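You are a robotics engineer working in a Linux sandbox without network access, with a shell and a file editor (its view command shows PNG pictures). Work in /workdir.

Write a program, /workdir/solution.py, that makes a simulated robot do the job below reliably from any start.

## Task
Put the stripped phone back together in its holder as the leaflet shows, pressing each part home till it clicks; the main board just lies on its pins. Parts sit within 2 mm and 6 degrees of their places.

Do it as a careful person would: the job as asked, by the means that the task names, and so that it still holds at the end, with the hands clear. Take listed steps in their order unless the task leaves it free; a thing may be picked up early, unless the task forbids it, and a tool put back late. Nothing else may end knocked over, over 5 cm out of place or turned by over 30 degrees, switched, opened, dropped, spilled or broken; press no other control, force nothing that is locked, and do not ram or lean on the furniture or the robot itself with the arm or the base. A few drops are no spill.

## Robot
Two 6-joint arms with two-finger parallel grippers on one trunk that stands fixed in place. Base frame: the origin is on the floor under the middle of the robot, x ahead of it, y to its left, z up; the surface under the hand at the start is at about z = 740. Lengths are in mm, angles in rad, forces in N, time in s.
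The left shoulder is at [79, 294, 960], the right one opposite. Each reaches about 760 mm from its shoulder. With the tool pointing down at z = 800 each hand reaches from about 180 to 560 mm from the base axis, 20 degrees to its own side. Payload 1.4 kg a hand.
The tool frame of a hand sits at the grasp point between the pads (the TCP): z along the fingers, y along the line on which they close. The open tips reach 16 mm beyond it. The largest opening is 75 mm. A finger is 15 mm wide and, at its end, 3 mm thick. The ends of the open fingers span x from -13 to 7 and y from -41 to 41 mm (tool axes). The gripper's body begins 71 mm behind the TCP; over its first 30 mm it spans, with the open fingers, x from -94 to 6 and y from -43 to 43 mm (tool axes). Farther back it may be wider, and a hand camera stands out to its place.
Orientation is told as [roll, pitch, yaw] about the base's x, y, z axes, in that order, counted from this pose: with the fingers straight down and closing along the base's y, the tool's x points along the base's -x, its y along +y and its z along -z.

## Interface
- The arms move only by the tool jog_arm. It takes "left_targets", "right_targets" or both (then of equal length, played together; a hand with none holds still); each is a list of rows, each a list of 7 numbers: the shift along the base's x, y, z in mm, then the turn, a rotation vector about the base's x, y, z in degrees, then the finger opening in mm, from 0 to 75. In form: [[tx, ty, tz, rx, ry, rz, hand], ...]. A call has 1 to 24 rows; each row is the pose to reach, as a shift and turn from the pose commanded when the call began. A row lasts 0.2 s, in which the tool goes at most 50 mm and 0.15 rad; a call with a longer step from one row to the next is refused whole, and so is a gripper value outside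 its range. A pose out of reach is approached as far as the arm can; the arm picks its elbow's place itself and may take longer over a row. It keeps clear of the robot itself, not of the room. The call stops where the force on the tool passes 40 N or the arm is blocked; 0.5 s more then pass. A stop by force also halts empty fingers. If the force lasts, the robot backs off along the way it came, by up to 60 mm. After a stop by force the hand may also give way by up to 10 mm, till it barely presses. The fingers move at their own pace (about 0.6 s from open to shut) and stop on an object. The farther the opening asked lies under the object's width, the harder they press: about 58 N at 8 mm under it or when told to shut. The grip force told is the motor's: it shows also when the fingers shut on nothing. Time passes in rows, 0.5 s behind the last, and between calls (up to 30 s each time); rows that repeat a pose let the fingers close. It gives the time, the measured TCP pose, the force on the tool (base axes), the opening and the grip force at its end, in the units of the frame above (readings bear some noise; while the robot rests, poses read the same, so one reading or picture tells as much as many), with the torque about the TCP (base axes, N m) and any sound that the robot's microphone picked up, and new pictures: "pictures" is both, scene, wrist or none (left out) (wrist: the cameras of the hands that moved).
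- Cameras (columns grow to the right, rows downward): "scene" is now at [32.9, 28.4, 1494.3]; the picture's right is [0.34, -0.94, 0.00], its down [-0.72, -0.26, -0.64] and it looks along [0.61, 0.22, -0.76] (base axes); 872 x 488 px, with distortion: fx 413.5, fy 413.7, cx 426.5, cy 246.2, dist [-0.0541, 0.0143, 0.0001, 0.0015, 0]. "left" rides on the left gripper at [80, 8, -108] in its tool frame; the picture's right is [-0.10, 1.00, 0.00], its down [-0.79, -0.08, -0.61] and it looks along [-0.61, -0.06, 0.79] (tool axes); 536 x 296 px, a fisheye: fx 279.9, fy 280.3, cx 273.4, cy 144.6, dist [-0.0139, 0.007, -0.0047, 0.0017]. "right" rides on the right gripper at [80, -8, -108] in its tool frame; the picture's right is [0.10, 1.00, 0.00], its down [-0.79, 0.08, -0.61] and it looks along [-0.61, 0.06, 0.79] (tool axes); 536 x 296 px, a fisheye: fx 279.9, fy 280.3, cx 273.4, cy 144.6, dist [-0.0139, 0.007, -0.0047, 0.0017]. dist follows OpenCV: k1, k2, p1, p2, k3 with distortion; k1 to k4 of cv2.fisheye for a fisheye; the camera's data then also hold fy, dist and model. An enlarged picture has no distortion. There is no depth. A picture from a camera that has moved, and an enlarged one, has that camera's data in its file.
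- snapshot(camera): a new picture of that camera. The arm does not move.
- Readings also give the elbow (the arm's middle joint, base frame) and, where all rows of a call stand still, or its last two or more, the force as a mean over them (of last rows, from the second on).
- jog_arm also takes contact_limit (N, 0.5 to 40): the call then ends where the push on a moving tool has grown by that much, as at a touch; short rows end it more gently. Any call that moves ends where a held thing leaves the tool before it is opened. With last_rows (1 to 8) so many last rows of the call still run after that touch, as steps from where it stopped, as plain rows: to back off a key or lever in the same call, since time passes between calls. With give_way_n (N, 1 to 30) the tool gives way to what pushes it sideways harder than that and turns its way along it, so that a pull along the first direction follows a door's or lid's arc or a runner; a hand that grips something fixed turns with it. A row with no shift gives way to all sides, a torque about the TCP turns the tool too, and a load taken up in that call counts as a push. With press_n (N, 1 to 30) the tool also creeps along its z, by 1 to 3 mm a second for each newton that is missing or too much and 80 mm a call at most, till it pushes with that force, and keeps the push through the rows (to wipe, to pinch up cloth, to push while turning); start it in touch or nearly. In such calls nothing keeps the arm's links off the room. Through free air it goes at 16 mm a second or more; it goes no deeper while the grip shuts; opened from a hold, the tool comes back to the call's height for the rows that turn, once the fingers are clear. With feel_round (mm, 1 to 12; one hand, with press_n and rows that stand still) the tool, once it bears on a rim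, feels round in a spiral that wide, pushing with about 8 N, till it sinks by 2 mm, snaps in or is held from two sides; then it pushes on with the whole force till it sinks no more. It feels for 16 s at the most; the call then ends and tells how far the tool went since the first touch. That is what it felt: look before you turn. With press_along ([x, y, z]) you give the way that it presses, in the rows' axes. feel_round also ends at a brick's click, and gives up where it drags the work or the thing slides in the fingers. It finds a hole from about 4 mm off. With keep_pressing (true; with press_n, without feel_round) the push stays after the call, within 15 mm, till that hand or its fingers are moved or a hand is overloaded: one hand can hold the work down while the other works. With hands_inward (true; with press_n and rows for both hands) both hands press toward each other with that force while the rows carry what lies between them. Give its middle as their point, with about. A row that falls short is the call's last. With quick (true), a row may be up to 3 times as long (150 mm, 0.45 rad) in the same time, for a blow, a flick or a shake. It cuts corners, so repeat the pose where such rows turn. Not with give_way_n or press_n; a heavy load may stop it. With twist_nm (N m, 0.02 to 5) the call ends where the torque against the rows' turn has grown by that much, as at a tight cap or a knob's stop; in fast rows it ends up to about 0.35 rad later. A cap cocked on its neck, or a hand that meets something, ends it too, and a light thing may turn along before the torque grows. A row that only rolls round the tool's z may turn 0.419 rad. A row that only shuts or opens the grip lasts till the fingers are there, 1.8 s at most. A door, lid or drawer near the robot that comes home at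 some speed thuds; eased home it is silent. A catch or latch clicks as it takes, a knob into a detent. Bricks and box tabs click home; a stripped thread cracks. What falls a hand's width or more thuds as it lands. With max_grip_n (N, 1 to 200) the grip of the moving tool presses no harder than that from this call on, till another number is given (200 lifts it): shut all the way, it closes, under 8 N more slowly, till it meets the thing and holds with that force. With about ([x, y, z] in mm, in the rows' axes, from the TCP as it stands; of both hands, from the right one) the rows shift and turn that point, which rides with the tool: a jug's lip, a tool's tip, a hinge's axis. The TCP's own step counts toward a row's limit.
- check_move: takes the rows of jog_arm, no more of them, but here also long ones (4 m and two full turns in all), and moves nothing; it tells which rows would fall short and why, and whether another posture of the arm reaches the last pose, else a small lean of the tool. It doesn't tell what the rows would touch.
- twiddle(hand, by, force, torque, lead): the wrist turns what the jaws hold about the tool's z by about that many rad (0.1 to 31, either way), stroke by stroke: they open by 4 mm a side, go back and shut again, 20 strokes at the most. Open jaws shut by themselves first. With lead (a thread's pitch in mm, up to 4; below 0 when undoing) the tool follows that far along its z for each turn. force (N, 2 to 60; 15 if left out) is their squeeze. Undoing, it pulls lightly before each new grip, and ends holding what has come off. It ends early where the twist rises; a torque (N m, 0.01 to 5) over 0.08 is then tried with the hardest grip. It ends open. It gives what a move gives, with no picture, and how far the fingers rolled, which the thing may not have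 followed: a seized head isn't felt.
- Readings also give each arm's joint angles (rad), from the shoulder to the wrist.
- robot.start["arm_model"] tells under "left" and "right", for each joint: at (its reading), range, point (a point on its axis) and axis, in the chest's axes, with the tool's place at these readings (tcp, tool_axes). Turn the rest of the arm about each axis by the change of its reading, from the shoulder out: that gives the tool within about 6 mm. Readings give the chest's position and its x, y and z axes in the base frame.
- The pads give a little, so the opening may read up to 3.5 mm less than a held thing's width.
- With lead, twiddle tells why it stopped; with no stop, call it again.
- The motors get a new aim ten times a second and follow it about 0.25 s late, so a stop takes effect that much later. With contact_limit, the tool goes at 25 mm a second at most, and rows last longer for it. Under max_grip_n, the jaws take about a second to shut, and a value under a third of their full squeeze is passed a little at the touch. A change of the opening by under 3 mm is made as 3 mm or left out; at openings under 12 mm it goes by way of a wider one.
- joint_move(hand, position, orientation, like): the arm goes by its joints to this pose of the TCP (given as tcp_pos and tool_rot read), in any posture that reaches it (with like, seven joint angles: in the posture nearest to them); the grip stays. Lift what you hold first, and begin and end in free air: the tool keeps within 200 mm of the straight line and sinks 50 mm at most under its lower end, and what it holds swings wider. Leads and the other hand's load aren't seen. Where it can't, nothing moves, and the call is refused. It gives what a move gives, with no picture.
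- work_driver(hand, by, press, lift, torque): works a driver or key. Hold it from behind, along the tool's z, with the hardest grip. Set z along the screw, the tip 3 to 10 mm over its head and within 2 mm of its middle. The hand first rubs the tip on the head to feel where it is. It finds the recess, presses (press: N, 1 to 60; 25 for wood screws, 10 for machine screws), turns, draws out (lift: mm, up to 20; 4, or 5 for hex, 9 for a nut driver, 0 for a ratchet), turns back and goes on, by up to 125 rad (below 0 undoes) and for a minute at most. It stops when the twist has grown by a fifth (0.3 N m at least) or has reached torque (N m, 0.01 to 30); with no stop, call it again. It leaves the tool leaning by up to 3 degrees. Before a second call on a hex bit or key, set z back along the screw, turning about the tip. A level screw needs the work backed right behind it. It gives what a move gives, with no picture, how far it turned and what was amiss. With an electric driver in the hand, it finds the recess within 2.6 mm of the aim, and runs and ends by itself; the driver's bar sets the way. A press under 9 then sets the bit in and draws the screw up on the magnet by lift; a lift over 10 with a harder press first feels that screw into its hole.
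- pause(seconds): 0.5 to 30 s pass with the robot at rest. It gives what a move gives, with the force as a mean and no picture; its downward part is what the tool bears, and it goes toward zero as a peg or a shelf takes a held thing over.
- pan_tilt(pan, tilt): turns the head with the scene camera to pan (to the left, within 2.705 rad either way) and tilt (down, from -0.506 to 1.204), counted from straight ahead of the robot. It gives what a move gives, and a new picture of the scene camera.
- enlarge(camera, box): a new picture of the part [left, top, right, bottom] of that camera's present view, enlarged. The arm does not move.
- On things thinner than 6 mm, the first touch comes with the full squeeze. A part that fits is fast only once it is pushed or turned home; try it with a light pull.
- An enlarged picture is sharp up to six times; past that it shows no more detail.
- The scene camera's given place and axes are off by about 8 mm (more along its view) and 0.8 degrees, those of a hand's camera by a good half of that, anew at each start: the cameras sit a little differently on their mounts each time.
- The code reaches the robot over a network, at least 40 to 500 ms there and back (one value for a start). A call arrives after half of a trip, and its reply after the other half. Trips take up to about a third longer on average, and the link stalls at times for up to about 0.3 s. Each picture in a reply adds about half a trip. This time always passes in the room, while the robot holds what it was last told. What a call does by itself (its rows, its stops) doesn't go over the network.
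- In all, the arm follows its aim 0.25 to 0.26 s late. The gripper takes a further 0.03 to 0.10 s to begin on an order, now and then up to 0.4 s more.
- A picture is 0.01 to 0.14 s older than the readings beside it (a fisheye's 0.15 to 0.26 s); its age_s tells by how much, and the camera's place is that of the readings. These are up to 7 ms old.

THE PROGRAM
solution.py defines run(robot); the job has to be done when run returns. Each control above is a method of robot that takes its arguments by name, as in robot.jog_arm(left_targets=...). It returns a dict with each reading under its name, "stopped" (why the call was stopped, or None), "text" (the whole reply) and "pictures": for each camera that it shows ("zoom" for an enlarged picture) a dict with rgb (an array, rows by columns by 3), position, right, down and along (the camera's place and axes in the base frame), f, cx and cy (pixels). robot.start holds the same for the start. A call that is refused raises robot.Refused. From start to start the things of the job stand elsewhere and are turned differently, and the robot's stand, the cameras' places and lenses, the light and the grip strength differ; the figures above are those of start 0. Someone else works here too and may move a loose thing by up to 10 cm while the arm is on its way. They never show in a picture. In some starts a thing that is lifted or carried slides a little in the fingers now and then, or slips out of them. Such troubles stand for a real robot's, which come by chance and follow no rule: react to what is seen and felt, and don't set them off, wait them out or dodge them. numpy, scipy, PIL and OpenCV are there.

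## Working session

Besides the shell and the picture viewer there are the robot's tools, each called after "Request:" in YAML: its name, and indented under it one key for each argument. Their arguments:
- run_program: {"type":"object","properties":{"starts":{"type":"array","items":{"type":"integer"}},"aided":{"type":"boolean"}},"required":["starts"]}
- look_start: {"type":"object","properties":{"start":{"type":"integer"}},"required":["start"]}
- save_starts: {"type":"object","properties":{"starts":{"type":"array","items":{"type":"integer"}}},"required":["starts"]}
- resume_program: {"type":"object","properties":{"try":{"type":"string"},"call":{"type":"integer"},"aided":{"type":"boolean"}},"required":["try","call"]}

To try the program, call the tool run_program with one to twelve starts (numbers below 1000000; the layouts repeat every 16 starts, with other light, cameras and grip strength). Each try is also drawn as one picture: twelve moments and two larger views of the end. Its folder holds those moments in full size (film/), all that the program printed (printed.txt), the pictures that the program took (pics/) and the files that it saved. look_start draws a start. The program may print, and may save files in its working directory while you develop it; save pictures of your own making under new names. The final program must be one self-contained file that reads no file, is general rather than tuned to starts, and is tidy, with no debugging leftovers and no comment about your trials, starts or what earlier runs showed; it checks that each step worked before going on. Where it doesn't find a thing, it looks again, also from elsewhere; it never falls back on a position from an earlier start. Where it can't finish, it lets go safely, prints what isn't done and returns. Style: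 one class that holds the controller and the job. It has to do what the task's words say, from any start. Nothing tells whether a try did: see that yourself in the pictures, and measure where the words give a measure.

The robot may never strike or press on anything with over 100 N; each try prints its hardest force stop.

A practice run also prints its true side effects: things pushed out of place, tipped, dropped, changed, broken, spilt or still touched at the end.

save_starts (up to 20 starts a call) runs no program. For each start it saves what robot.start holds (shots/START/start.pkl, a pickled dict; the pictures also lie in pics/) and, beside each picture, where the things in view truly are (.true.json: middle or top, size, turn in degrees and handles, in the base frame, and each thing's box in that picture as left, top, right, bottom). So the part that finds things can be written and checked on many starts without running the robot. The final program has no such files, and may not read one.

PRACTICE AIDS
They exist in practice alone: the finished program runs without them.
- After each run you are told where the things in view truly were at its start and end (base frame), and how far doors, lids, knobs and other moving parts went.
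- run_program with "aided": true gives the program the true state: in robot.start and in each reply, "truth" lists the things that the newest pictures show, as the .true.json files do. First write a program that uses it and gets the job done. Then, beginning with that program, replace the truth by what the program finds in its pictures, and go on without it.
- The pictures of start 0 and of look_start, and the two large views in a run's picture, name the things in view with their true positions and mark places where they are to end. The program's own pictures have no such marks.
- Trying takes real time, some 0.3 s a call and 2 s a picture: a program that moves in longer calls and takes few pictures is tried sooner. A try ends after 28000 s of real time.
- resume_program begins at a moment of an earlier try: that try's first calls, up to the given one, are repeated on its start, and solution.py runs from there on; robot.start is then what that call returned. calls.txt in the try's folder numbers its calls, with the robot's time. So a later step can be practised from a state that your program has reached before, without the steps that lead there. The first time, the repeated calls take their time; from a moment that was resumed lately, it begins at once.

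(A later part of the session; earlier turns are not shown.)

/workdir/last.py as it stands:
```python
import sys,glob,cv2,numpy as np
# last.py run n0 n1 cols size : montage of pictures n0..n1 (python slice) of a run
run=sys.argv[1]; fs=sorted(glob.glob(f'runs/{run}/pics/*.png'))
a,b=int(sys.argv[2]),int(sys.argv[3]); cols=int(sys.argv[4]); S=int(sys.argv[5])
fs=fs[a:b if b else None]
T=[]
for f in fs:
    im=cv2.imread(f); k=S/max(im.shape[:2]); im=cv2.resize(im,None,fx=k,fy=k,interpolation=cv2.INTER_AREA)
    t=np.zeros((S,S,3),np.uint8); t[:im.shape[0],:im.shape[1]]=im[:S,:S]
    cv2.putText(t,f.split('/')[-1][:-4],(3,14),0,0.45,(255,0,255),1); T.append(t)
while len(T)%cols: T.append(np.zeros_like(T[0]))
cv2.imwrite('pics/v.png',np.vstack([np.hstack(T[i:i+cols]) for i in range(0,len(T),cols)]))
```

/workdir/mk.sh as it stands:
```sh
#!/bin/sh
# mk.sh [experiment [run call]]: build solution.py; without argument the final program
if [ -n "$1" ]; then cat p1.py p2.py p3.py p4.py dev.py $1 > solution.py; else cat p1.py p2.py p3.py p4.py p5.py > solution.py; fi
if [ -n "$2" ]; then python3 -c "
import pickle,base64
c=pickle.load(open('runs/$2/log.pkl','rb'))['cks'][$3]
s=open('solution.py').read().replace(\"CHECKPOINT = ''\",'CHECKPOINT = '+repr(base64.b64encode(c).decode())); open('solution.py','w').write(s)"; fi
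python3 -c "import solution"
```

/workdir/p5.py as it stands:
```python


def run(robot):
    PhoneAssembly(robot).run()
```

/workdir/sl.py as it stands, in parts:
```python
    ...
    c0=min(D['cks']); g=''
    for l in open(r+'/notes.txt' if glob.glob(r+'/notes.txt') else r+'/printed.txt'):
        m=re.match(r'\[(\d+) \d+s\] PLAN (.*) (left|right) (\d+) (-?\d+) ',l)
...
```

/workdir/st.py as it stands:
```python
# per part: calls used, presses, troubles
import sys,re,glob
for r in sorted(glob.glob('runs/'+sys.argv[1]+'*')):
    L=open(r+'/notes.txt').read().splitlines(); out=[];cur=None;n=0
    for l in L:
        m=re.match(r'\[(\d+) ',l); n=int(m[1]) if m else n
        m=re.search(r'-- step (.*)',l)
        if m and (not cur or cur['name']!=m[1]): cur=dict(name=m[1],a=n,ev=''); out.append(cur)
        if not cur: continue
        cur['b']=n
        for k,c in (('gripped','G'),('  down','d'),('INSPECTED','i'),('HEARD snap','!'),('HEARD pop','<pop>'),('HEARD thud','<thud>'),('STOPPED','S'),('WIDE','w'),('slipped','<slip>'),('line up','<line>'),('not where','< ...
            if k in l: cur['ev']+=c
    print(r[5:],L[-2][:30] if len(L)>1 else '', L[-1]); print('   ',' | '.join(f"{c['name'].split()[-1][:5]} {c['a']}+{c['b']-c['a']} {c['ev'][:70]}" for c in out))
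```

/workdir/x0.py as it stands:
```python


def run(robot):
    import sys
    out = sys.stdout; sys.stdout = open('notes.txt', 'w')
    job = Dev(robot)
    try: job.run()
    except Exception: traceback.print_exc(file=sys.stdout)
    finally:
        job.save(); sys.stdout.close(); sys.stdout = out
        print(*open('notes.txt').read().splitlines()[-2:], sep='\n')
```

View /workdir/pics/v.png

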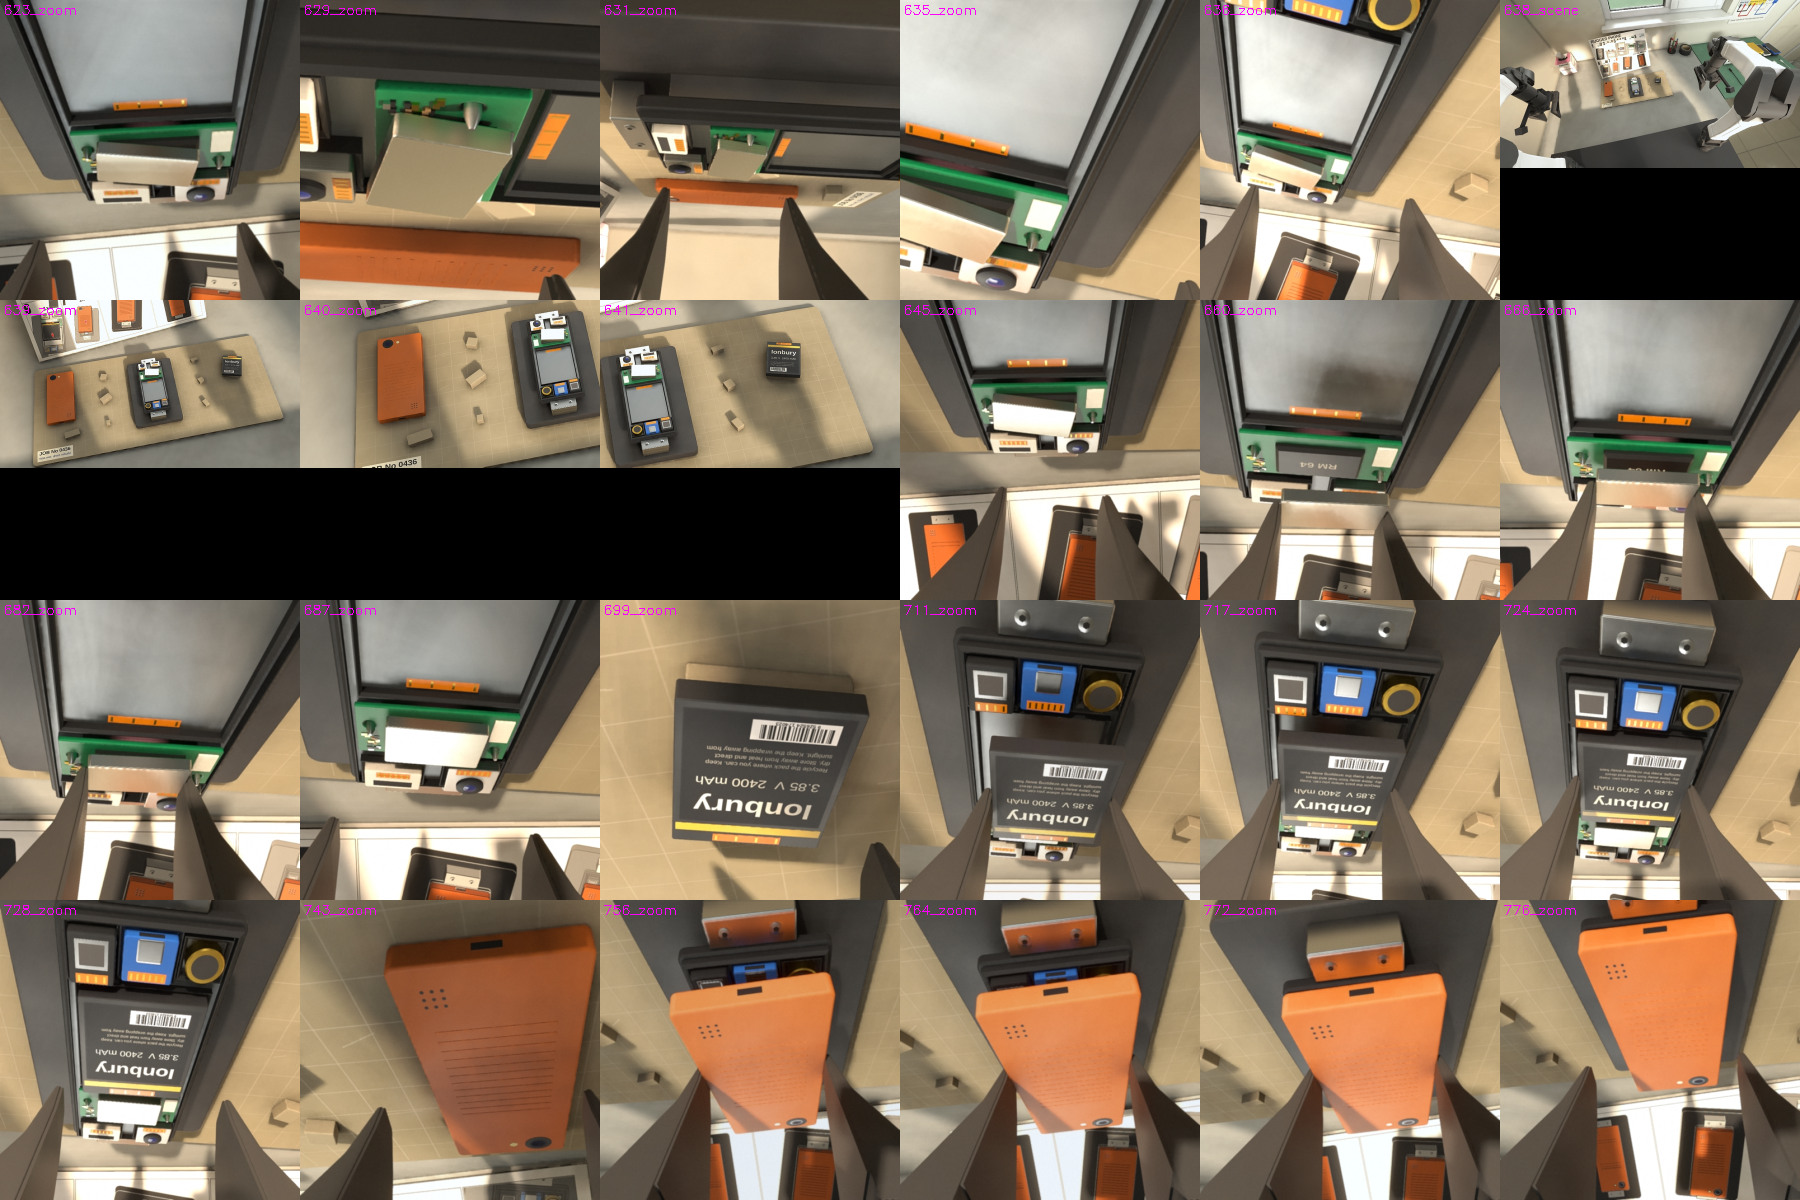

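```bash
cd /workdir && for b in 025 026 027; do echo $b; grep -H "^With" runs/${b}_*/notes.txt | sed 's/runs\///; s/\/notes.txt//' | sort | uniq -c; done; diff p4_v8.py p4.py | head -150; diff p1_v8.py p1.py; diff p2_v8.py p2.py
```

```text
025
026
      4 026_start46:With the camera: it does not find its guides.
      1 026_start46:With the earpiece: it does not find its guides.
      1 026_start46:With the shield: it has slipped out of the fingers.
      2 026_start46:With the shield: it is not clear how it sits in the fingers.
      9 026_start46:With the shield: it is not where it was.
      2 026_start47:With the camera: it does not find its guides.
      1 026_start47:With the earpiece: it does not find its guides.
      1 026_start49:With the battery: the hand does not line up.
      2 026_start49:With the earpiece: it does not find its guides.
      1 026_start49:With the shield: it has slipped out of the fingers.
      1 026_start50:With the camera: it is not clear how it sits in the fingers.
      3 026_start50:With the camera: the left arm was stopped.
      1 026_start50:With the camera: the right arm was stopped.
      4 026_start50:With the charging port: the hand does not line up.
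     24 026_start50:With the loudspeaker: the hand does not line up.
      2 026_start51:With the main board: it is not where it was.
      6 026_start51:With the main board: the holder is not where it was.
027
      2 027_start53:With the shield: it is not clear how it sits in the fingers.
      1 027_start57:With the camera: it does not find its guides.
      2 027_start57:With the shield: it is not clear how it sits in the fingers.
      1 027_start58:With the main board: it is not to be seen in its seat.
      4 027_start58:With the main board: it is not where it was.
      1 027_start58:With the main board: the fingers did not take it squarely.
      2 027_start58:With the main board: the right arm was stopped.
      2 027_start58:With the shield: it is not clear how it sits in the fingers.
      1 027_start61:With the back cover: it has slipped out of the fingers.
      1 027_start63:With the back cover: the left arm was stopped.
      1 027_start63:With the shield: it does not find its guides.
      1 027_start63:With the shield: it is not clear how it sits in the fingers.
      1 027_start63:With the shield: it is not where it was.
      1 027_start63:With the shield: the fingers did not take it squarely.
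      1 027_start63:With the shield: the left arm was stopped.
343a344
>         known = arm.friction.copy()
361a363,364
>                 # So many nudges mean an obstacle, which tells nothing about the friction.
>                 arm.friction = known if attempt > 12 else arm.friction
418c421
<         """What may hide a part, or without a name the holder, from a hand's camera, in that camera's axes."""
---
>         """What a hand's camera sees besides a part, or without a name besides the holder, in that camera's axes."""
421c424,425
<         scene = [(model, back @ place) for model, place in self.things(but)[0 if but else 1:]]
---
>         things = self.things(but) + self.bench if but else self.things()[1:]
>         scene = [(model, back @ place) for model, place in things]
515c519
<                     self.bench.append((build((stand, "mat")), place))
---
>                     self.bench.append((build((stand, "mat"), shade=0), place))
560c564
<         if best.worth > 0.8:
---
>         if best.worth > max(0.6, 0.8 - 0.07 * len(self.misses)):
571d574
<         bench = [(BENCH, inv(self.camera(arm)) @ self.bench[0][1])]
575,576c578,579
<             result.worth = (result.share * min(1, result.count / 60)
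<                             + 0.5 * evidence(view, item.model, result.place, scene + bench))
---
>             explained = evidence(view, item.model, result.place, scene)
>             result.worth = result.share * min(1, result.count / 45) + 0.5 * explained
721a725,730
>     def outdated(self, name, plan):
>         """Whether the part lies too differently from what a plan took for granted."""
>         place = self.places[name]
>         return (np.abs(self.corners(name, place) - self.corners(name, plan.start)).max() > 12
>                 or self.strain(name, plan, place, 6) > self.strain(name, plan, plan.start, 6) + 4)
> 
741c750
<         if np.abs(self.corners(name, place) - self.corners(name, plan.start)).max() > 12 or self.worth_pressing(name):
---
>         if self.worth_pressing(name) or self.outdated(name, plan):
746c755,756
<         if spare < 16:
---
>         grounded = self.clearance(apply(pose(z=-1) @ place @ plan.tool, hand_points(self.width(arm))), name) < 0
>         if spare < 16 or grounded:
748c758,762
<         self.line_up(arm, held, goal, [across, 0.5, 0.9, 10, 10, 10], 0.5)
---
>         if grounded:
>             self.touch_down(arm, held, goal, shake=False)
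>             self.relax(arm)
>         else:
>             self.line_up(arm, held, goal, [across, 0.5, 0.9, 10, 10, 10], 0.5)
752c766
<         slide = variances(0.3, 2.5, 2, 0.25, 0.1, 0.03 if item.turns else 1e-3)
---
>         slide = variances(0.3, 2.5, 2, 0.25, 0.13, 0.03 if item.turns else 1e-3)
759c773
<         self.play(arm, [arm.command] * 5, 0, max_grip_n=7)
---
>         self.play(arm, [arm.command] * 10, 0, max_grip_n=3)
805c819
<         for allowed in (1.0, 1.1, 1.3, 1.5):
---
>         for allowed in (1.0, 1.2, 1.5, 1.9):
812,814d825
<                 if item.tall and not self.clicks:
<                     self.touch_down(arm, arm.load.place, item.seat)
<                     self.push(arm, arm.load.place, PRESSES[:2])
203c203
< def part(size, seat, solids, grip=3.5, back=0.0, mouth=2.5, turns=1, clicks=True, tall=False):
---
> def part(size, seat, solids, grip=3.5, back=0.0, mouth=2.5, turns=1, clicks=True):
206c206
<     turns: how many ways round it fits (0: any); tall: it can be pushed home while it is held."""
---
>     turns: how many ways round it fits (0: any)."""
208c208
<                   mouth=mouth, turns=turns, clicks=clicks, tall=tall)
---
>                   mouth=mouth, turns=turns, clicks=clicks)
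241c241
<         grip=4.2, tall=True),
---
>         grip=4.2),
246c246
<         grip=6.5, back=14, tall=True),
---
>         grip=6.5, back=14),grep: runs/025_*/notes.txt: No such file or directory
```

```bash
cd /workdir && python3 last.py 032_start68 -30 -8 8 230 && cp pics/v.png pics/v1.png && python3 last.py 032_start71 -30 -8 8 230 && python3 -c "
import cv2,numpy as np
cv2.imwrite('pics/v.png',np.vstack([cv2.imread('pics/v1.png'),cv2.imread('pics/v.png')]))"
```

```text
(no output)
```

View /workdir/pics/v.png

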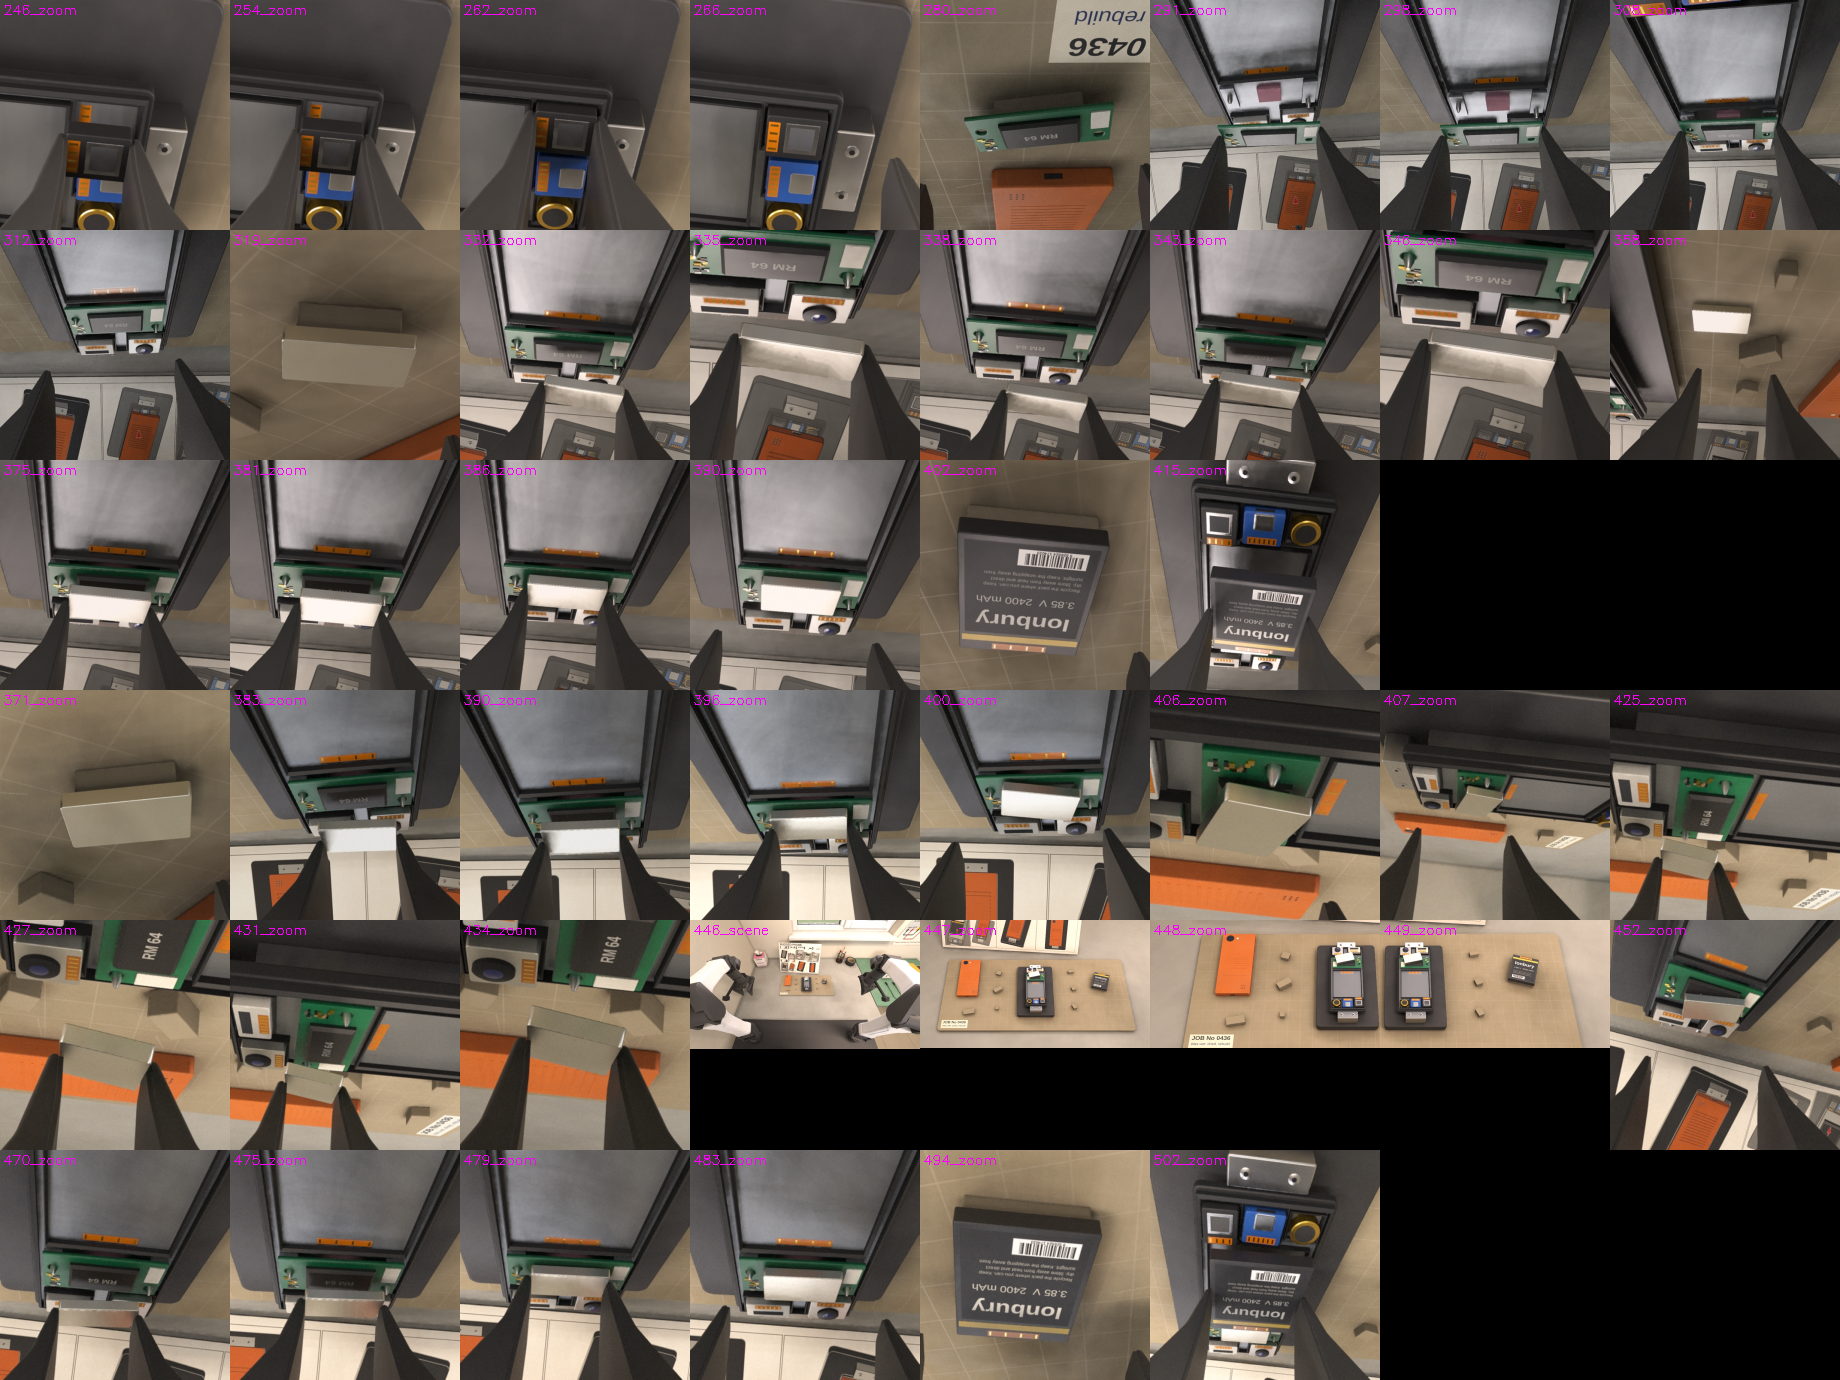

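```bash
cd /workdir && cat gs.py; python3 gs.py "027 028 029 030 031" shield 2>&1 | head -50; ./mk.sh x0.py
```

```text
# gs.py batch... : true tilt of parts right after each grip
import pickle,sys,glob,re,numpy as np
NAMES = {'main board': 'main board', 'shield': 'processor shield', 'camera': 'camera unit', 'earpiece': 'earpiece unit', 'charging port': 'charging port unit',
         'loudspeaker': 'loudspeaker unit', 'motor': 'vibration motor', 'battery': 'slim battery', 'back cover': 'back cover'}
want=[a for a in sys.argv[1:] if not a[0].isdigit()]
for b in [a for a in sys.argv[1:] if a[0].isdigit()]:
  for r in sorted(glob.glob(f'runs/{b}_start*')):
    try: D=pickle.load(open(r+'/log.pkl','rb'))
    except Exception: continue
    c0=min(D['cks'])
    for l in open(r+'/notes.txt' if glob.glob(r+'/notes.txt') else r+'/printed.txt'):
        m=re.match(r'\[(\d+) \d+s\] PLAN (.*) (left|right) (\d+) (-?\d+) ',l)
        if m: name,arm,turn,lean=m.groups()[1:]
        m=re.match(r'\[(\d+) \d+s\]   gripped (.*)',l)
        if m and any(w in name for w in want):
            n=int(m.group(1)); out=[]
            for i in range(n-2,n+3):
                k,kw,rr=D['log'][i-1-c0]
                t=[x for x in rr.get('truth') or [] if x['name']==NAMES[name]]
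                out.append(f"{t[0]['tilt']}/{t[0]['centre'][2]:.0f}" if t else '-')
            print(r[5:],n,name,arm,turn,lean,m.group(2),*out)
```

Request:
run_program:
  starts: [68,69,70,71,77,78,79,76]
  aided: true

```text
start 68: the program ran to its end; ended at 677 s after 405 calls; force stops 0; side effects: none; picture: runs/033_start68/film.png
truly, at the start (base frame, mm): main board middle [464.0, 155.0, 756.0], turned -80.0 degrees; processor shield middle [535.0, 80.0, 756.0], turned -58.0 degrees; camera unit middle [595.0, 80.0, 758.0], turned -108.0 degrees; earpiece unit middle [600.0, -130.0, 757.0], turned -78.0 degrees; charging port unit middle [540.0, -133.0, 757.0], turned -160.0 degrees; loudspeaker unit middle [480.0, -130.0, 757.0], turned -65.0 degrees; vibration motor middle [475.0, 80.0, 757.0], turned -90.0 degrees; slim battery middle [560.0, -210.0, 757.0], turned -106.0 degrees; back cover middle [578.0, 165.0, 751.0], turned -90.0 degrees; clamped phone frame middle [530.0, -25.0, 765.0], turned -90.0 degrees; beige job board middle [530.0, -25.0, 748.0], turned -90.0 degrees
truly, at the end (base frame, mm): main board middle [559.0, -25.0, 781.0], turned -90.0 degrees; processor shield middle [559.0, -25.0, 783.0], turned -90.0 degrees; camera unit middle [582.0, -10.0, 781.0], turned -90.0 degrees; charging port unit middle [479.0, -25.0, 780.0], turned -89.0 degrees; loudspeaker unit middle [480.0, -42.0, 780.0], turned -88.0 degrees; vibration motor middle [479.0, -8.0, 780.0], turned -93.0 degrees; slim battery middle [518.0, -25.0, 781.0], turned -90.0 degrees; back cover middle [531.0, -25.0, 782.0], turned -90.0 degrees
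The phone is back together.
calls 405 zooms 59 sim 676.9 real 845 cpu 47

start 69: the program ran to its end; ended at 805 s after 419 calls; force stops 0; side effects: none; picture: runs/033_start69/film.png
truly, at the start (base frame, mm): main board middle [464.0, 155.0, 756.0], turned -80.0 degrees; processor shield middle [535.0, 80.0, 756.0], turned -58.0 degrees; camera unit middle [595.0, 80.0, 758.0], turned -108.0 degrees; earpiece unit middle [600.0, -130.0, 757.0], turned -78.0 degrees; charging port unit middle [540.0, -133.0, 757.0], turned -160.0 degrees; loudspeaker unit middle [480.0, -130.0, 757.0], turned -65.0 degrees; vibration motor middle [475.0, 80.0, 757.0], turned -90.0 degrees; slim battery middle [560.0, -210.0, 757.0], turned -106.0 degrees; back cover middle [578.0, 165.0, 751.0], turned -90.0 degrees; clamped phone frame middle [530.0, -25.0, 765.0], turned -90.0 degrees; beige job board middle [530.0, -25.0, 748.0], turned -90.0 degrees
truly, at the end (base frame, mm): main board middle [559.0, -26.0, 781.0], turned -90.0 degrees; processor shield middle [559.0, -26.0, 783.0], turned -91.0 degrees; camera unit middle [582.0, -10.0, 781.0], turned -90.0 degrees; charging port unit middle [479.0, -25.0, 780.0], turned -90.0 degrees; loudspeaker unit middle [480.0, -43.0, 780.0], turned -90.0 degrees; vibration motor middle [479.0, -8.0, 780.0], turned -92.0 degrees; slim battery middle [518.0, -25.0, 781.0], turned -90.0 degrees; back cover middle [531.0, -25.0, 782.0], turned -90.0 degrees
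The phone is back together.
calls 419 zooms 63 sim 804.3 real 1006 cpu 71

start 70: the program ran to its end; ended at 1235 s after 790 calls; force stops 0; side effects: none; picture: runs/033_start70/film.png
truly, at the start (base frame, mm): main board middle [464.0, 155.0, 756.0], turned -80.0 degrees; processor shield middle [535.0, 80.0, 756.0], turned -58.0 degrees; camera unit middle [595.0, 80.0, 758.0], turned -108.0 degrees; earpiece unit middle [600.0, -130.0, 757.0], turned -78.0 degrees; charging port unit middle [540.0, -133.0, 757.0], turned -160.0 degrees; loudspeaker unit middle [480.0, -130.0, 757.0], turned -65.0 degrees; vibration motor middle [475.0, 80.0, 757.0], turned -90.0 degrees; slim battery middle [560.0, -210.0, 757.0], turned -106.0 degrees; back cover middle [578.0, 165.0, 751.0], turned -90.0 degrees; clamped phone frame middle [530.0, -25.0, 765.0], turned -90.0 degrees; beige job board middle [530.0, -25.0, 748.0], turned -90.0 degrees
truly, at the end (base frame, mm): main board middle [561.0, -24.0, 781.0], turned -90.0 degrees; processor shield middle [560.0, -23.0, 785.0], turned 90.0 degrees; camera unit middle [583.0, -9.0, 781.0], turned -89.0 degrees; earpiece unit middle [586.0, -37.0, 780.0], turned -89.0 degrees; charging port unit middle [480.0, -24.0, 780.0], turned -90.0 degrees; loudspeaker unit middle [481.0, -41.0, 780.0], turned -90.0 degrees; vibration motor middle [480.0, -7.0, 780.0], turned -88.0 degrees; slim battery middle [562.0, -209.0, 757.0], turned -106.0 degrees; back cover middle [580.0, 166.0, 751.0], turned -90.0 degrees
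Given up: the shield does not go home. Not fitted: shield, battery, back cover.
calls 790 zooms 108 sim 1235.0 real 1564 cpu 141

start 71: the program ran to its end; ended at 783 s after 479 calls; force stops 0; side effects: none; picture: runs/033_start71/film.png
truly, at the start (base frame, mm): main board middle [464.0, 155.0, 756.0], turned -80.0 degrees; processor shield middle [535.0, 80.0, 756.0], turned -58.0 degrees; camera unit middle [595.0, 80.0, 758.0], turned -108.0 degrees; earpiece unit middle [600.0, -130.0, 757.0], turned -78.0 degrees; charging port unit middle [540.0, -133.0, 757.0], turned -160.0 degrees; loudspeaker unit middle [480.0, -130.0, 757.0], turned -65.0 degrees; vibration motor middle [475.0, 80.0, 757.0], turned -90.0 degrees; slim battery middle [560.0, -210.0, 757.0], turned -106.0 degrees; back cover middle [578.0, 165.0, 751.0], turned -90.0 degrees; clamped phone frame middle [530.0, -25.0, 765.0], turned -90.0 degrees; beige job board middle [530.0, -25.0, 748.0], turned -90.0 degrees
truly, at the end (base frame, mm): main board middle [558.0, -24.0, 781.0], turned -90.0 degrees; processor shield middle [558.0, -24.0, 783.0], turned -91.0 degrees; camera unit middle [581.0, -10.0, 781.0], turned -90.0 degrees; loudspeaker unit middle [479.0, -42.0, 780.0], turned -90.0 degrees; vibration motor middle [478.0, -7.0, 780.0], turned -87.0 degrees; slim battery middle [517.0, -25.0, 781.0], turned -90.0 degrees; back cover middle [530.0, -25.0, 782.0], turned -90.0 degrees
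The phone is back together.
calls 479 zooms 66 sim 783.3 real 988 cpu 51

start 77: the program ran to its end; ended at 647 s after 428 calls; force stops 0; side effects: none; picture: runs/033_start77/film.png
truly, at the start (base frame, mm): main board middle [464.0, 155.0, 756.0], turned -80.0 degrees; processor shield middle [535.0, 80.0, 756.0], turned -58.0 degrees; camera unit middle [595.0, 80.0, 758.0], turned -108.0 degrees; earpiece unit middle [600.0, -130.0, 757.0], turned -78.0 degrees; charging port unit middle [540.0, -133.0, 757.0], turned -160.0 degrees; loudspeaker unit middle [480.0, -130.0, 757.0], turned -65.0 degrees; vibration motor middle [475.0, 80.0, 757.0], turned -90.0 degrees; slim battery middle [560.0, -210.0, 757.0], turned -106.0 degrees; back cover middle [572.0, 181.0, 751.0], turned 83.0 degrees; clamped phone frame middle [530.0, -25.0, 765.0], turned -90.0 degrees; beige job board middle [530.0, -25.0, 748.0], turned -90.0 degrees
truly, at the end (base frame, mm): main board middle [559.0, -25.0, 781.0], turned -90.0 degrees; camera unit middle [581.0, -10.0, 781.0], turned -90.0 degrees; earpiece unit middle [584.0, -38.0, 780.0], turned -90.0 degrees; charging port unit middle [478.0, -25.0, 780.0], turned -91.0 degrees; loudspeaker unit middle [479.0, -42.0, 780.0], turned -89.0 degrees; slim battery middle [517.0, -25.0, 781.0], turned -90.0 degrees; back cover middle [530.0, -25.0, 782.0], turned -90.0 degrees
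The phone is back together.
calls 428 zooms 60 sim 647.1 real 871 cpu 55

start 78: the program ran to its end; ended at 764 s after 519 calls; force stops 0; side effects: none; picture: runs/033_start78/film.png
truly, at the start (base frame, mm): main board middle [464.0, 105.0, 756.0], turned -80.0 degrees; processor shield middle [535.0, 30.0, 756.0], turned -58.0 degrees; camera unit middle [595.0, 30.0, 758.0], turned -108.0 degrees; earpiece unit middle [600.0, -180.0, 757.0], turned -78.0 degrees; charging port unit middle [540.0, -183.0, 757.0], turned -160.0 degrees; loudspeaker unit middle [480.0, -180.0, 757.0], turned -65.0 degrees; vibration motor middle [475.0, 30.0, 757.0], turned -90.0 degrees; slim battery middle [560.0, -260.0, 757.0], turned -106.0 degrees; back cover middle [547.0, 130.0, 751.0], turned -14.0 degrees; clamped phone frame middle [530.0, -75.0, 765.0], turned -90.0 degrees; beige job board middle [530.0, -75.0, 748.0], turned -90.0 degrees
truly, at the end (base frame, mm): main board middle [559.0, -75.0, 781.0], turned -90.0 degrees; processor shield middle [559.0, -75.0, 783.0], turned -90.0 degrees; camera unit middle [581.0, -60.0, 781.0], turned -91.0 degrees; charging port unit middle [478.0, -75.0, 780.0], turned -91.0 degrees; loudspeaker unit middle [479.0, -92.0, 780.0], turned -90.0 degrees; vibration motor middle [478.0, -57.0, 780.0], turned 56.0 degrees; slim battery middle [517.0, -75.0, 781.0], turned -90.0 degrees; back cover middle [530.0, -75.0, 782.0], turned -90.0 degrees; clamped phone frame middle [530.0, -75.0, 765.0], turned -90.0 degrees
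The phone is back together.
calls 519 zooms 68 sim 764.0 real 966 cpu 70

start 79: the program ran to its end; ended at 1074 s after 650 calls; force stops 0; side effects: none; picture: runs/033_start79/film.png
truly, at the start (base frame, mm): main board middle [464.0, 155.0, 756.0], turned -80.0 degrees; processor shield middle [535.0, 80.0, 756.0], turned -58.0 degrees; camera unit middle [595.0, 80.0, 758.0], turned -108.0 degrees; earpiece unit middle [600.0, -130.0, 757.0], turned -78.0 degrees; charging port unit middle [540.0, -133.0, 757.0], turned -160.0 degrees; loudspeaker unit middle [480.0, -130.0, 757.0], turned -65.0 degrees; vibration motor middle [475.0, 80.0, 757.0], turned -90.0 degrees; slim battery middle [560.0, -210.0, 757.0], turned -106.0 degrees; back cover middle [560.0, 176.0, 751.0], turned -90.0 degrees; clamped phone frame middle [530.0, -25.0, 765.0], turned -90.0 degrees; beige job board middle [530.0, -25.0, 748.0], turned -90.0 degrees
truly, at the end (base frame, mm): main board middle [558.0, -24.0, 781.0], turned -90.0 degrees; earpiece unit middle [584.0, -38.0, 780.0], turned -90.0 degrees; charging port unit middle [478.0, -25.0, 780.0], turned -90.0 degrees; loudspeaker unit middle [479.0, -42.0, 780.0], turned -89.0 degrees; slim battery middle [517.0, -25.0, 781.0], turned -90.0 degrees; back cover middle [530.0, -25.0, 782.0], turned -90.0 degrees
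The phone is back together.
calls 650 zooms 99 sim 1073.6 real 1322 cpu 131

start 76: the program ran to its end; ended at 715 s after 510 calls; force stops 0; side effects: none; picture: runs/033_start76/film.png
truly, at the start (base frame, mm): main board middle [464.0, 155.0, 756.0], turned -80.0 degrees; processor shield middle [535.0, 80.0, 756.0], turned -58.0 degrees; camera unit middle [595.0, 80.0, 758.0], turned -108.0 degrees; earpiece unit middle [600.0, -130.0, 757.0], turned -78.0 degrees; charging port unit middle [540.0, -133.0, 757.0], turned -160.0 degrees; loudspeaker unit middle [480.0, -130.0, 757.0], turned -65.0 degrees; vibration motor middle [475.0, 80.0, 757.0], turned -90.0 degrees; slim battery middle [560.0, -210.0, 757.0], turned -106.0 degrees; back cover middle [578.0, 165.0, 751.0], turned -90.0 degrees; clamped phone frame middle [530.0, -25.0, 765.0], turned -90.0 degrees; beige job board middle [530.0, -25.0, 748.0], turned -90.0 degrees
truly, at the end (base frame, mm): main board middle [558.0, -25.0, 781.0], turned -90.0 degrees; processor shield middle [558.0, -25.0, 783.0], turned -91.0 degrees; camera unit middle [581.0, -10.0, 781.0], turned -90.0 degrees; loudspeaker unit middle [479.0, -42.0, 780.0], turned -91.0 degrees; vibration motor middle [478.0, -8.0, 780.0], turned -89.0 degrees; slim battery middle [517.0, -25.0, 781.0], turned -90.0 degrees; back cover middle [530.0, -25.0, 782.0], turned -90.0 degrees
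The phone is back together.
calls 510 zooms 64 sim 715.4 real 909 cpu 54
```

```bash
cd /workdir && python3 st.py 033; python3 gs.py 027 033 shield | cut -c1-200; grep -n "PLAN shield" runs/033_start70/notes.txt | head -3
```

```text
033_start68 The phone is back together. calls 405 zooms 59 sim 676.9 real 845 cpu 47
    earpi 0+72 Gdid! | camer 72+41 Gdid! | port 113+36 Gdid! | motor 149+39 Gdid! | louds 188+36 Gdid! | board 224+40 Gdi | shiel 264+38 Gdid! | batte 302+50 Gdid! | cover 352+51 Gddid!
033_start69 The phone is back together. calls 419 zooms 63 sim 804.3 real 1006 cpu 71
    earpi 0+74 Gdid! | camer 74+48 Gdid! | port 122+39 Gdid! | motor 161+38 Gdid! | louds 199+34 Gdid! | board 233+34 Gdi | shiel 267+72 Gww<unclear>ww<unclear>ddGdid! | batte 339+40 Gdid! | cover 379+38 Gdid!
033_start70 Given up: the shield does not  calls 790 zooms 108 sim 1235.0 real 1564 cpu 141
    earpi 0+86 Gdi!d | camer 86+43 Gdi!d | port 129+41 Gdid! | motor 170+44 Gdid! | louds 214+44 Gdid! | board 258+45 Gdi | shiel 303+485 Gww<unclear><unclear>S<slip>F<lost>FdGddGddidididiGdwdidididiGdidididi
033_start71 The phone is back together. calls 479 zooms 66 sim 783.3 real 988 cpu 51
    earpi 0+70 Gdid! | camer 70+45 Gdid! | port 115+50 Gdid! | motor 165+47 Gdid! | louds 212+48 Gdid! | board 260+35 Gdi | shiel 295+92 GdidGdid! | batte 387+36 Gdid! | cover 423+54 Gdid!
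033_start76 The phone is back together. calls 510 zooms 64 sim 715.4 real 909 cpu 54
    earpi 0+79 Gdid! | camer 79+44 Gdid! | port 123+62 Gdid! | motor 185+50 Gdid! | louds 235+44 Gdid! | board 279+40 Gdi | shiel 319+103 GdwG<square>dGdid! | batte 422+47 Gdid! | cover 469+39 Gdid!
033_start77 The phone is back together. calls 428 zooms 60 sim 647.1 real 871 cpu 55
    earpi 0+78 Gdid! | camer 78+45 Gdid! | port 123+42 Gdid! | motor 165+41 Gdid! | louds 206+35 Gdid! | board 241+28 Gdi | shiel 269+52 Gddid! | batte 321+45 Gdid! | cover 366+60 GddGdid!
033_start78 The phone is back together. calls 519 zooms 68 sim 764.0 real 966 cpu 70
    earpi 0+74 Gdi!d | camer 74+81 GdGddid! | port 155+41 Gdid! | motor 196+44 Gdid! | louds 240+49 Gdid! | board 289+38 Gdi | shiel 327+40 Gdid! | batte 367+86 GS<slip>FGdGdid! | cover 453+65 GdidSd!
033_start79 The phone is back together. calls 650 zooms 99 sim 1073.6 real 1322 cpu 131
    earpi 0+75 Gdid! | camer 75+85 G<line>did! | port 160+48 Gdid! | motor 208+37 Gdid! | louds 245+46 Gdid! | board 291+84 GS<slip>FGddGdi | shiel 375+153 <lost>F<lost>F<reach>FGwwdi<lost>FGdid! | batte 528+56 Gdid! | cover 584+64 GS<slip>FGdid!
027_start52 294 shield right 0 34 [(29.7, 10.6), (29.4, 17.9)] [-0.6 0.5 -0.3 1.3 -0.2 0.1] 0/756 1/756 1/756 1/795 1/795
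027_start53 298 shield left 0 34 [(29.2, 7.0), (29.2, 19.9)] [0.4 -0.6 -0.6 0.1 -0.4 -0.6] 0/756 12/759 12/759 12/802 12/802
027_start53 329 shield left 0 34 [(29.6, 7.0), (29.2, 20.3)] [0.7 -0.3 -0.1 1.2 0.5 1.1] 0/748 1/749 1/749 0/797 0/797
027_start54 352 shield left 0 34 [(29.8, 6.6), (29.4, 21.8)] [0.1 -0.9 0.1 -4.0 -1.8 -0.6] 0/756 0/756 0/756 5/797 5/797
027_start55 294 shield left 0 34 [(29.6, 10.2), (29.2, 17.7)] [0.3 -0.6 -0.4 -1.3 -1.0 -0.8] 0/756 4/757 4/757 5/799 5/799
027_start55 343 shield right 90 42 [(17.6, 7.7), (17.2, 20.5)] [0.4 -0.8 -0.0 -4.7 2.0 2.0] 0/785 1/786 1/786 2/799 2/799
027_start56 274 shield left 0 34 [(29.6, 8.8), (29.2, 18.0)] [-0.1 0.1 0.2 -0.7 -2.2 0.5] 0/756 1/759 1/759 3/799 3/799
027_start57 410 shield right 0 34 [(29.6, 4.7), (29.2, 17.8)] [1.7 0.6 0.4 0.7 -0.0 -0.1] 0/756 8/759 8/759 7/792 7/792
027_start57 457 shield right 0 30 [(29.6, 6.5), (29.2, 18.9)] [0.4 0.3 0.7 -0.8 1.7 0.4] 0/748 2/749 2/749 4/793 4/792
027_start58 461 shield right 0 30 [(29.6, 7.6), (29.1, 19.9)] [-1.0 -0.5 -0.8 0.8 -0.7 0.0] 0/756 6/758 6/758 7/795 7/795
027_start58 501 shield right 0 30 [(29.6, 7.0), (29.4, 20.5)] [-1.0 -0.4 0.3 -1.5 2.4 0.6] 0/748 4/750 4/750 3/794 3/794
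027_start59 381 shield left 0 34 [(29.6, 9.8), (29.3, 19.4)] [0.8 0.1 0.8 -2.8 -2.4 -1.1] 0/756 3/757 3/757 4/799 4/799
027_start60 321 shield left 0 34 [(29.9, 6.3), (29.4, 18.5)] [-0.4 0.4 -0.3 -2.0 -1.2 -1.2] 0/756 1/757 1/757 2/795 2/795
027_start61 310 shield right 0 30 [(29.7, 6.7), (29.2, 20.4)] [0.6 0.5 0.0 0.4 0.4 -0.3] 0/756 3/757 3/757 3/795 3/796
027_start62 294 shield right 0 30 [(29.3, 8.9), (29.3, 17.6)] [0.6 0.2 0.0 -0.2 0.1 -0.0] 0/756 5/758 5/758 5/797 5/797
027_start63 302 shield left 0 34 [(29.6, 6.9), (29.2, 20.4)] [-0.6 -0.5 -0.6 0.9 -0.7 -0.8] 0/756 11/759 11/759 11/802 11/802
027_start63 418 shield left 0 34 [(35.9, 0.0), (35.9, 0.0)] [4.4 -0.7 16.5 4.6 -4.6 -1.2] 0/748 0/748 0/748 0/748 0/748
027_start63 482 shield left 0 34 [(30.0, 4.4), (29.2, 19.8)] [0.5 1.1 2.2 6.6 -3.3 -2.4] 0/748 2/749 2/749 6/788 6/788
033_start68 278 shield right 0 34 [(29.6, 6.8), (29.3, 20.5)] [0.2 0.4 -0.0 1.0 -0.5 -0.2] 0/756 1/757 1/756 1/793 1/793
033_start69 277 shield left 0 34 [(29.8, 3.0), (29.1, 19.7)] [-0.6 -0.3 -0.5 1.2 0.3 -0.8] 0/756 11/759 11/759 10/799 10/799
033_start69 307 shield left 0 34 [(29.8, 6.5), (29.3, 20.3)] [0.7 -0.3 -0.9 0.4 0.6 -0.7] 0/748 0/748 0/748 2/797 2/797
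033_start70 315 shield left 0 30 [(29.0, 6.9), (28.7, 21.9)] [0.6 0.3 0.2 1.5 -0.9 -0.5] 0/756 16/760 16/760 16/803 16/803
033_start70 356 shield left 90 10 [(17.8, 5.3), (17.5, 17.4)] [1.8 -3.1 -4.2 0.7 -0.4 0.3] 143/757 143/758 144/758 177/779 178/768
033_start70 379 shield right 0 30 [(29.7, 5.4), (29.4, 17.9)] [0.2 -1.2 0.3 0.4 -0.6 -0.6] 180/748 179/749 179/749 179/794 179/794
033_start70 473 shield right 0 30 [(29.7, 6.8), (29.4, 21.4)] [-1.8 -0.5 -0.6 2.4 -1.5 0.4] 180/785 180/785 180/785 178/794 178/795
033_start70 543 shield right 0 30 [(29.7, 6.3), (29.4, 21.2)] [0.4 -0.8 -0.6 2.3 -3.9 -0.6] 180/785 180/785 180/785 176/786 176/786
033_start70 606 shield right 0 30 [(29.7, 5.5), (29.4, 18.1)] [-1.3 -0.7 -0.2 2.5 -4.3 -0.6] 180/785 180/786 180/786 175/793 175/793
033_start70 685 shield right 0 30 [(29.7, 7.0), (29.4, 20.8)] [1.5 0.3 0.7 -1.0 2.7 -0.1] 180/785 180/785 180/785 178/798 178/798
033_start70 747 shield right 0 30 [(29.7, 6.8), (29.4, 21.5)] [0.9 0.3 0.5 -0.2 1.1 -0.2] 180/785 180/785 180/785 179/794 179/794
033_start71 308 shield left 0 34 [(29.5, 7.5), (29.3, 17.8)] [-0.4 0.4 -0.4 4.8 0.7 0.4] 0/756 6/758 6/758 5/801 5/801
033_start71 350 shield right 90 42 [(17.8, 6.4), (17.5, 17.6)] [-1.1 2.6 -1.0 -1.6 0.1 2.7] 0/785 2/786 2/786 4/799 4/799
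033_start76 331 shield left 0 34 [(29.6, 5.9), (29.2, 17.9)] [-0.1 -0.2 -0.2 1.1 0.4 -0.5] 0/756 7/758 7/758 6/796 6/796
033_start76 383 shield right 0 30 [(48.8, 0.0), (48.8, 0.1)] [-2.4 4.5 17.2 0.9 5.1 1.0] 0/785 0/785 0/785 0/785 0/785
033_start76 395 shield right 90 38 [(17.9, 6.2), (17.6, 17.4)] [-1.5 1.5 -1.5 -1.2 -0.8 -0.2] 0/785 1/786 1/786 1/797 1/797
033_start77 284 shield right 0 34 [(29.6, 6.3), (29.2, 20.6)] [-0.5 1.0 -0.2 1.0 -0.6 -0.0] 0/756 4/757 4/757 5/794 5/794
033_start78 337 shield right 0 30 [(29.6, 6.4), (29.3, 20.6)] [0.3 0.1 0.6 0.2 0.8 -0.0] 0/756 2/757 2/757 2/797 2/797
033_start79 418 shield left 0 34 [(30.0, 6.2), (29.2, 19.9)] [-0.6 -1.0 -0.6 0.7 -0.6 -0.2] 0/756 0/756 0/756 11/797 11/794
033_start79 480 shield right 90 38 [(17.8, 6.1), (17.4, 19.7)] [0.1 0.5 0.6 -2.6 -2.4 -1.1] 0/785 0/786 0/786 4/794 4/794
177:[303 461s] PLAN shield left 0 30 0.76 from [-104.4 6.0 -22.5 -0.0 0.0 30.0] to [0.0 28.0 4.0 0.0 0.0 0.0] cpu 1.06
199:[333 503s] PLAN shield right 0 30 3.55 from [-39.5 -67.5 -18.0 0.0 0.0 90.0] to [0.0 28.0 4.0 0.0 0.0 0.0] cpu 17.28
216:[341 537s] PLAN shield left 0 34 3.64 from [-40.7 24.3 -18.0 -0.0 -0.0 -90.0] to [0.0 28.0 4.0 0.0 0.0 0.0] cpu 13.81
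```

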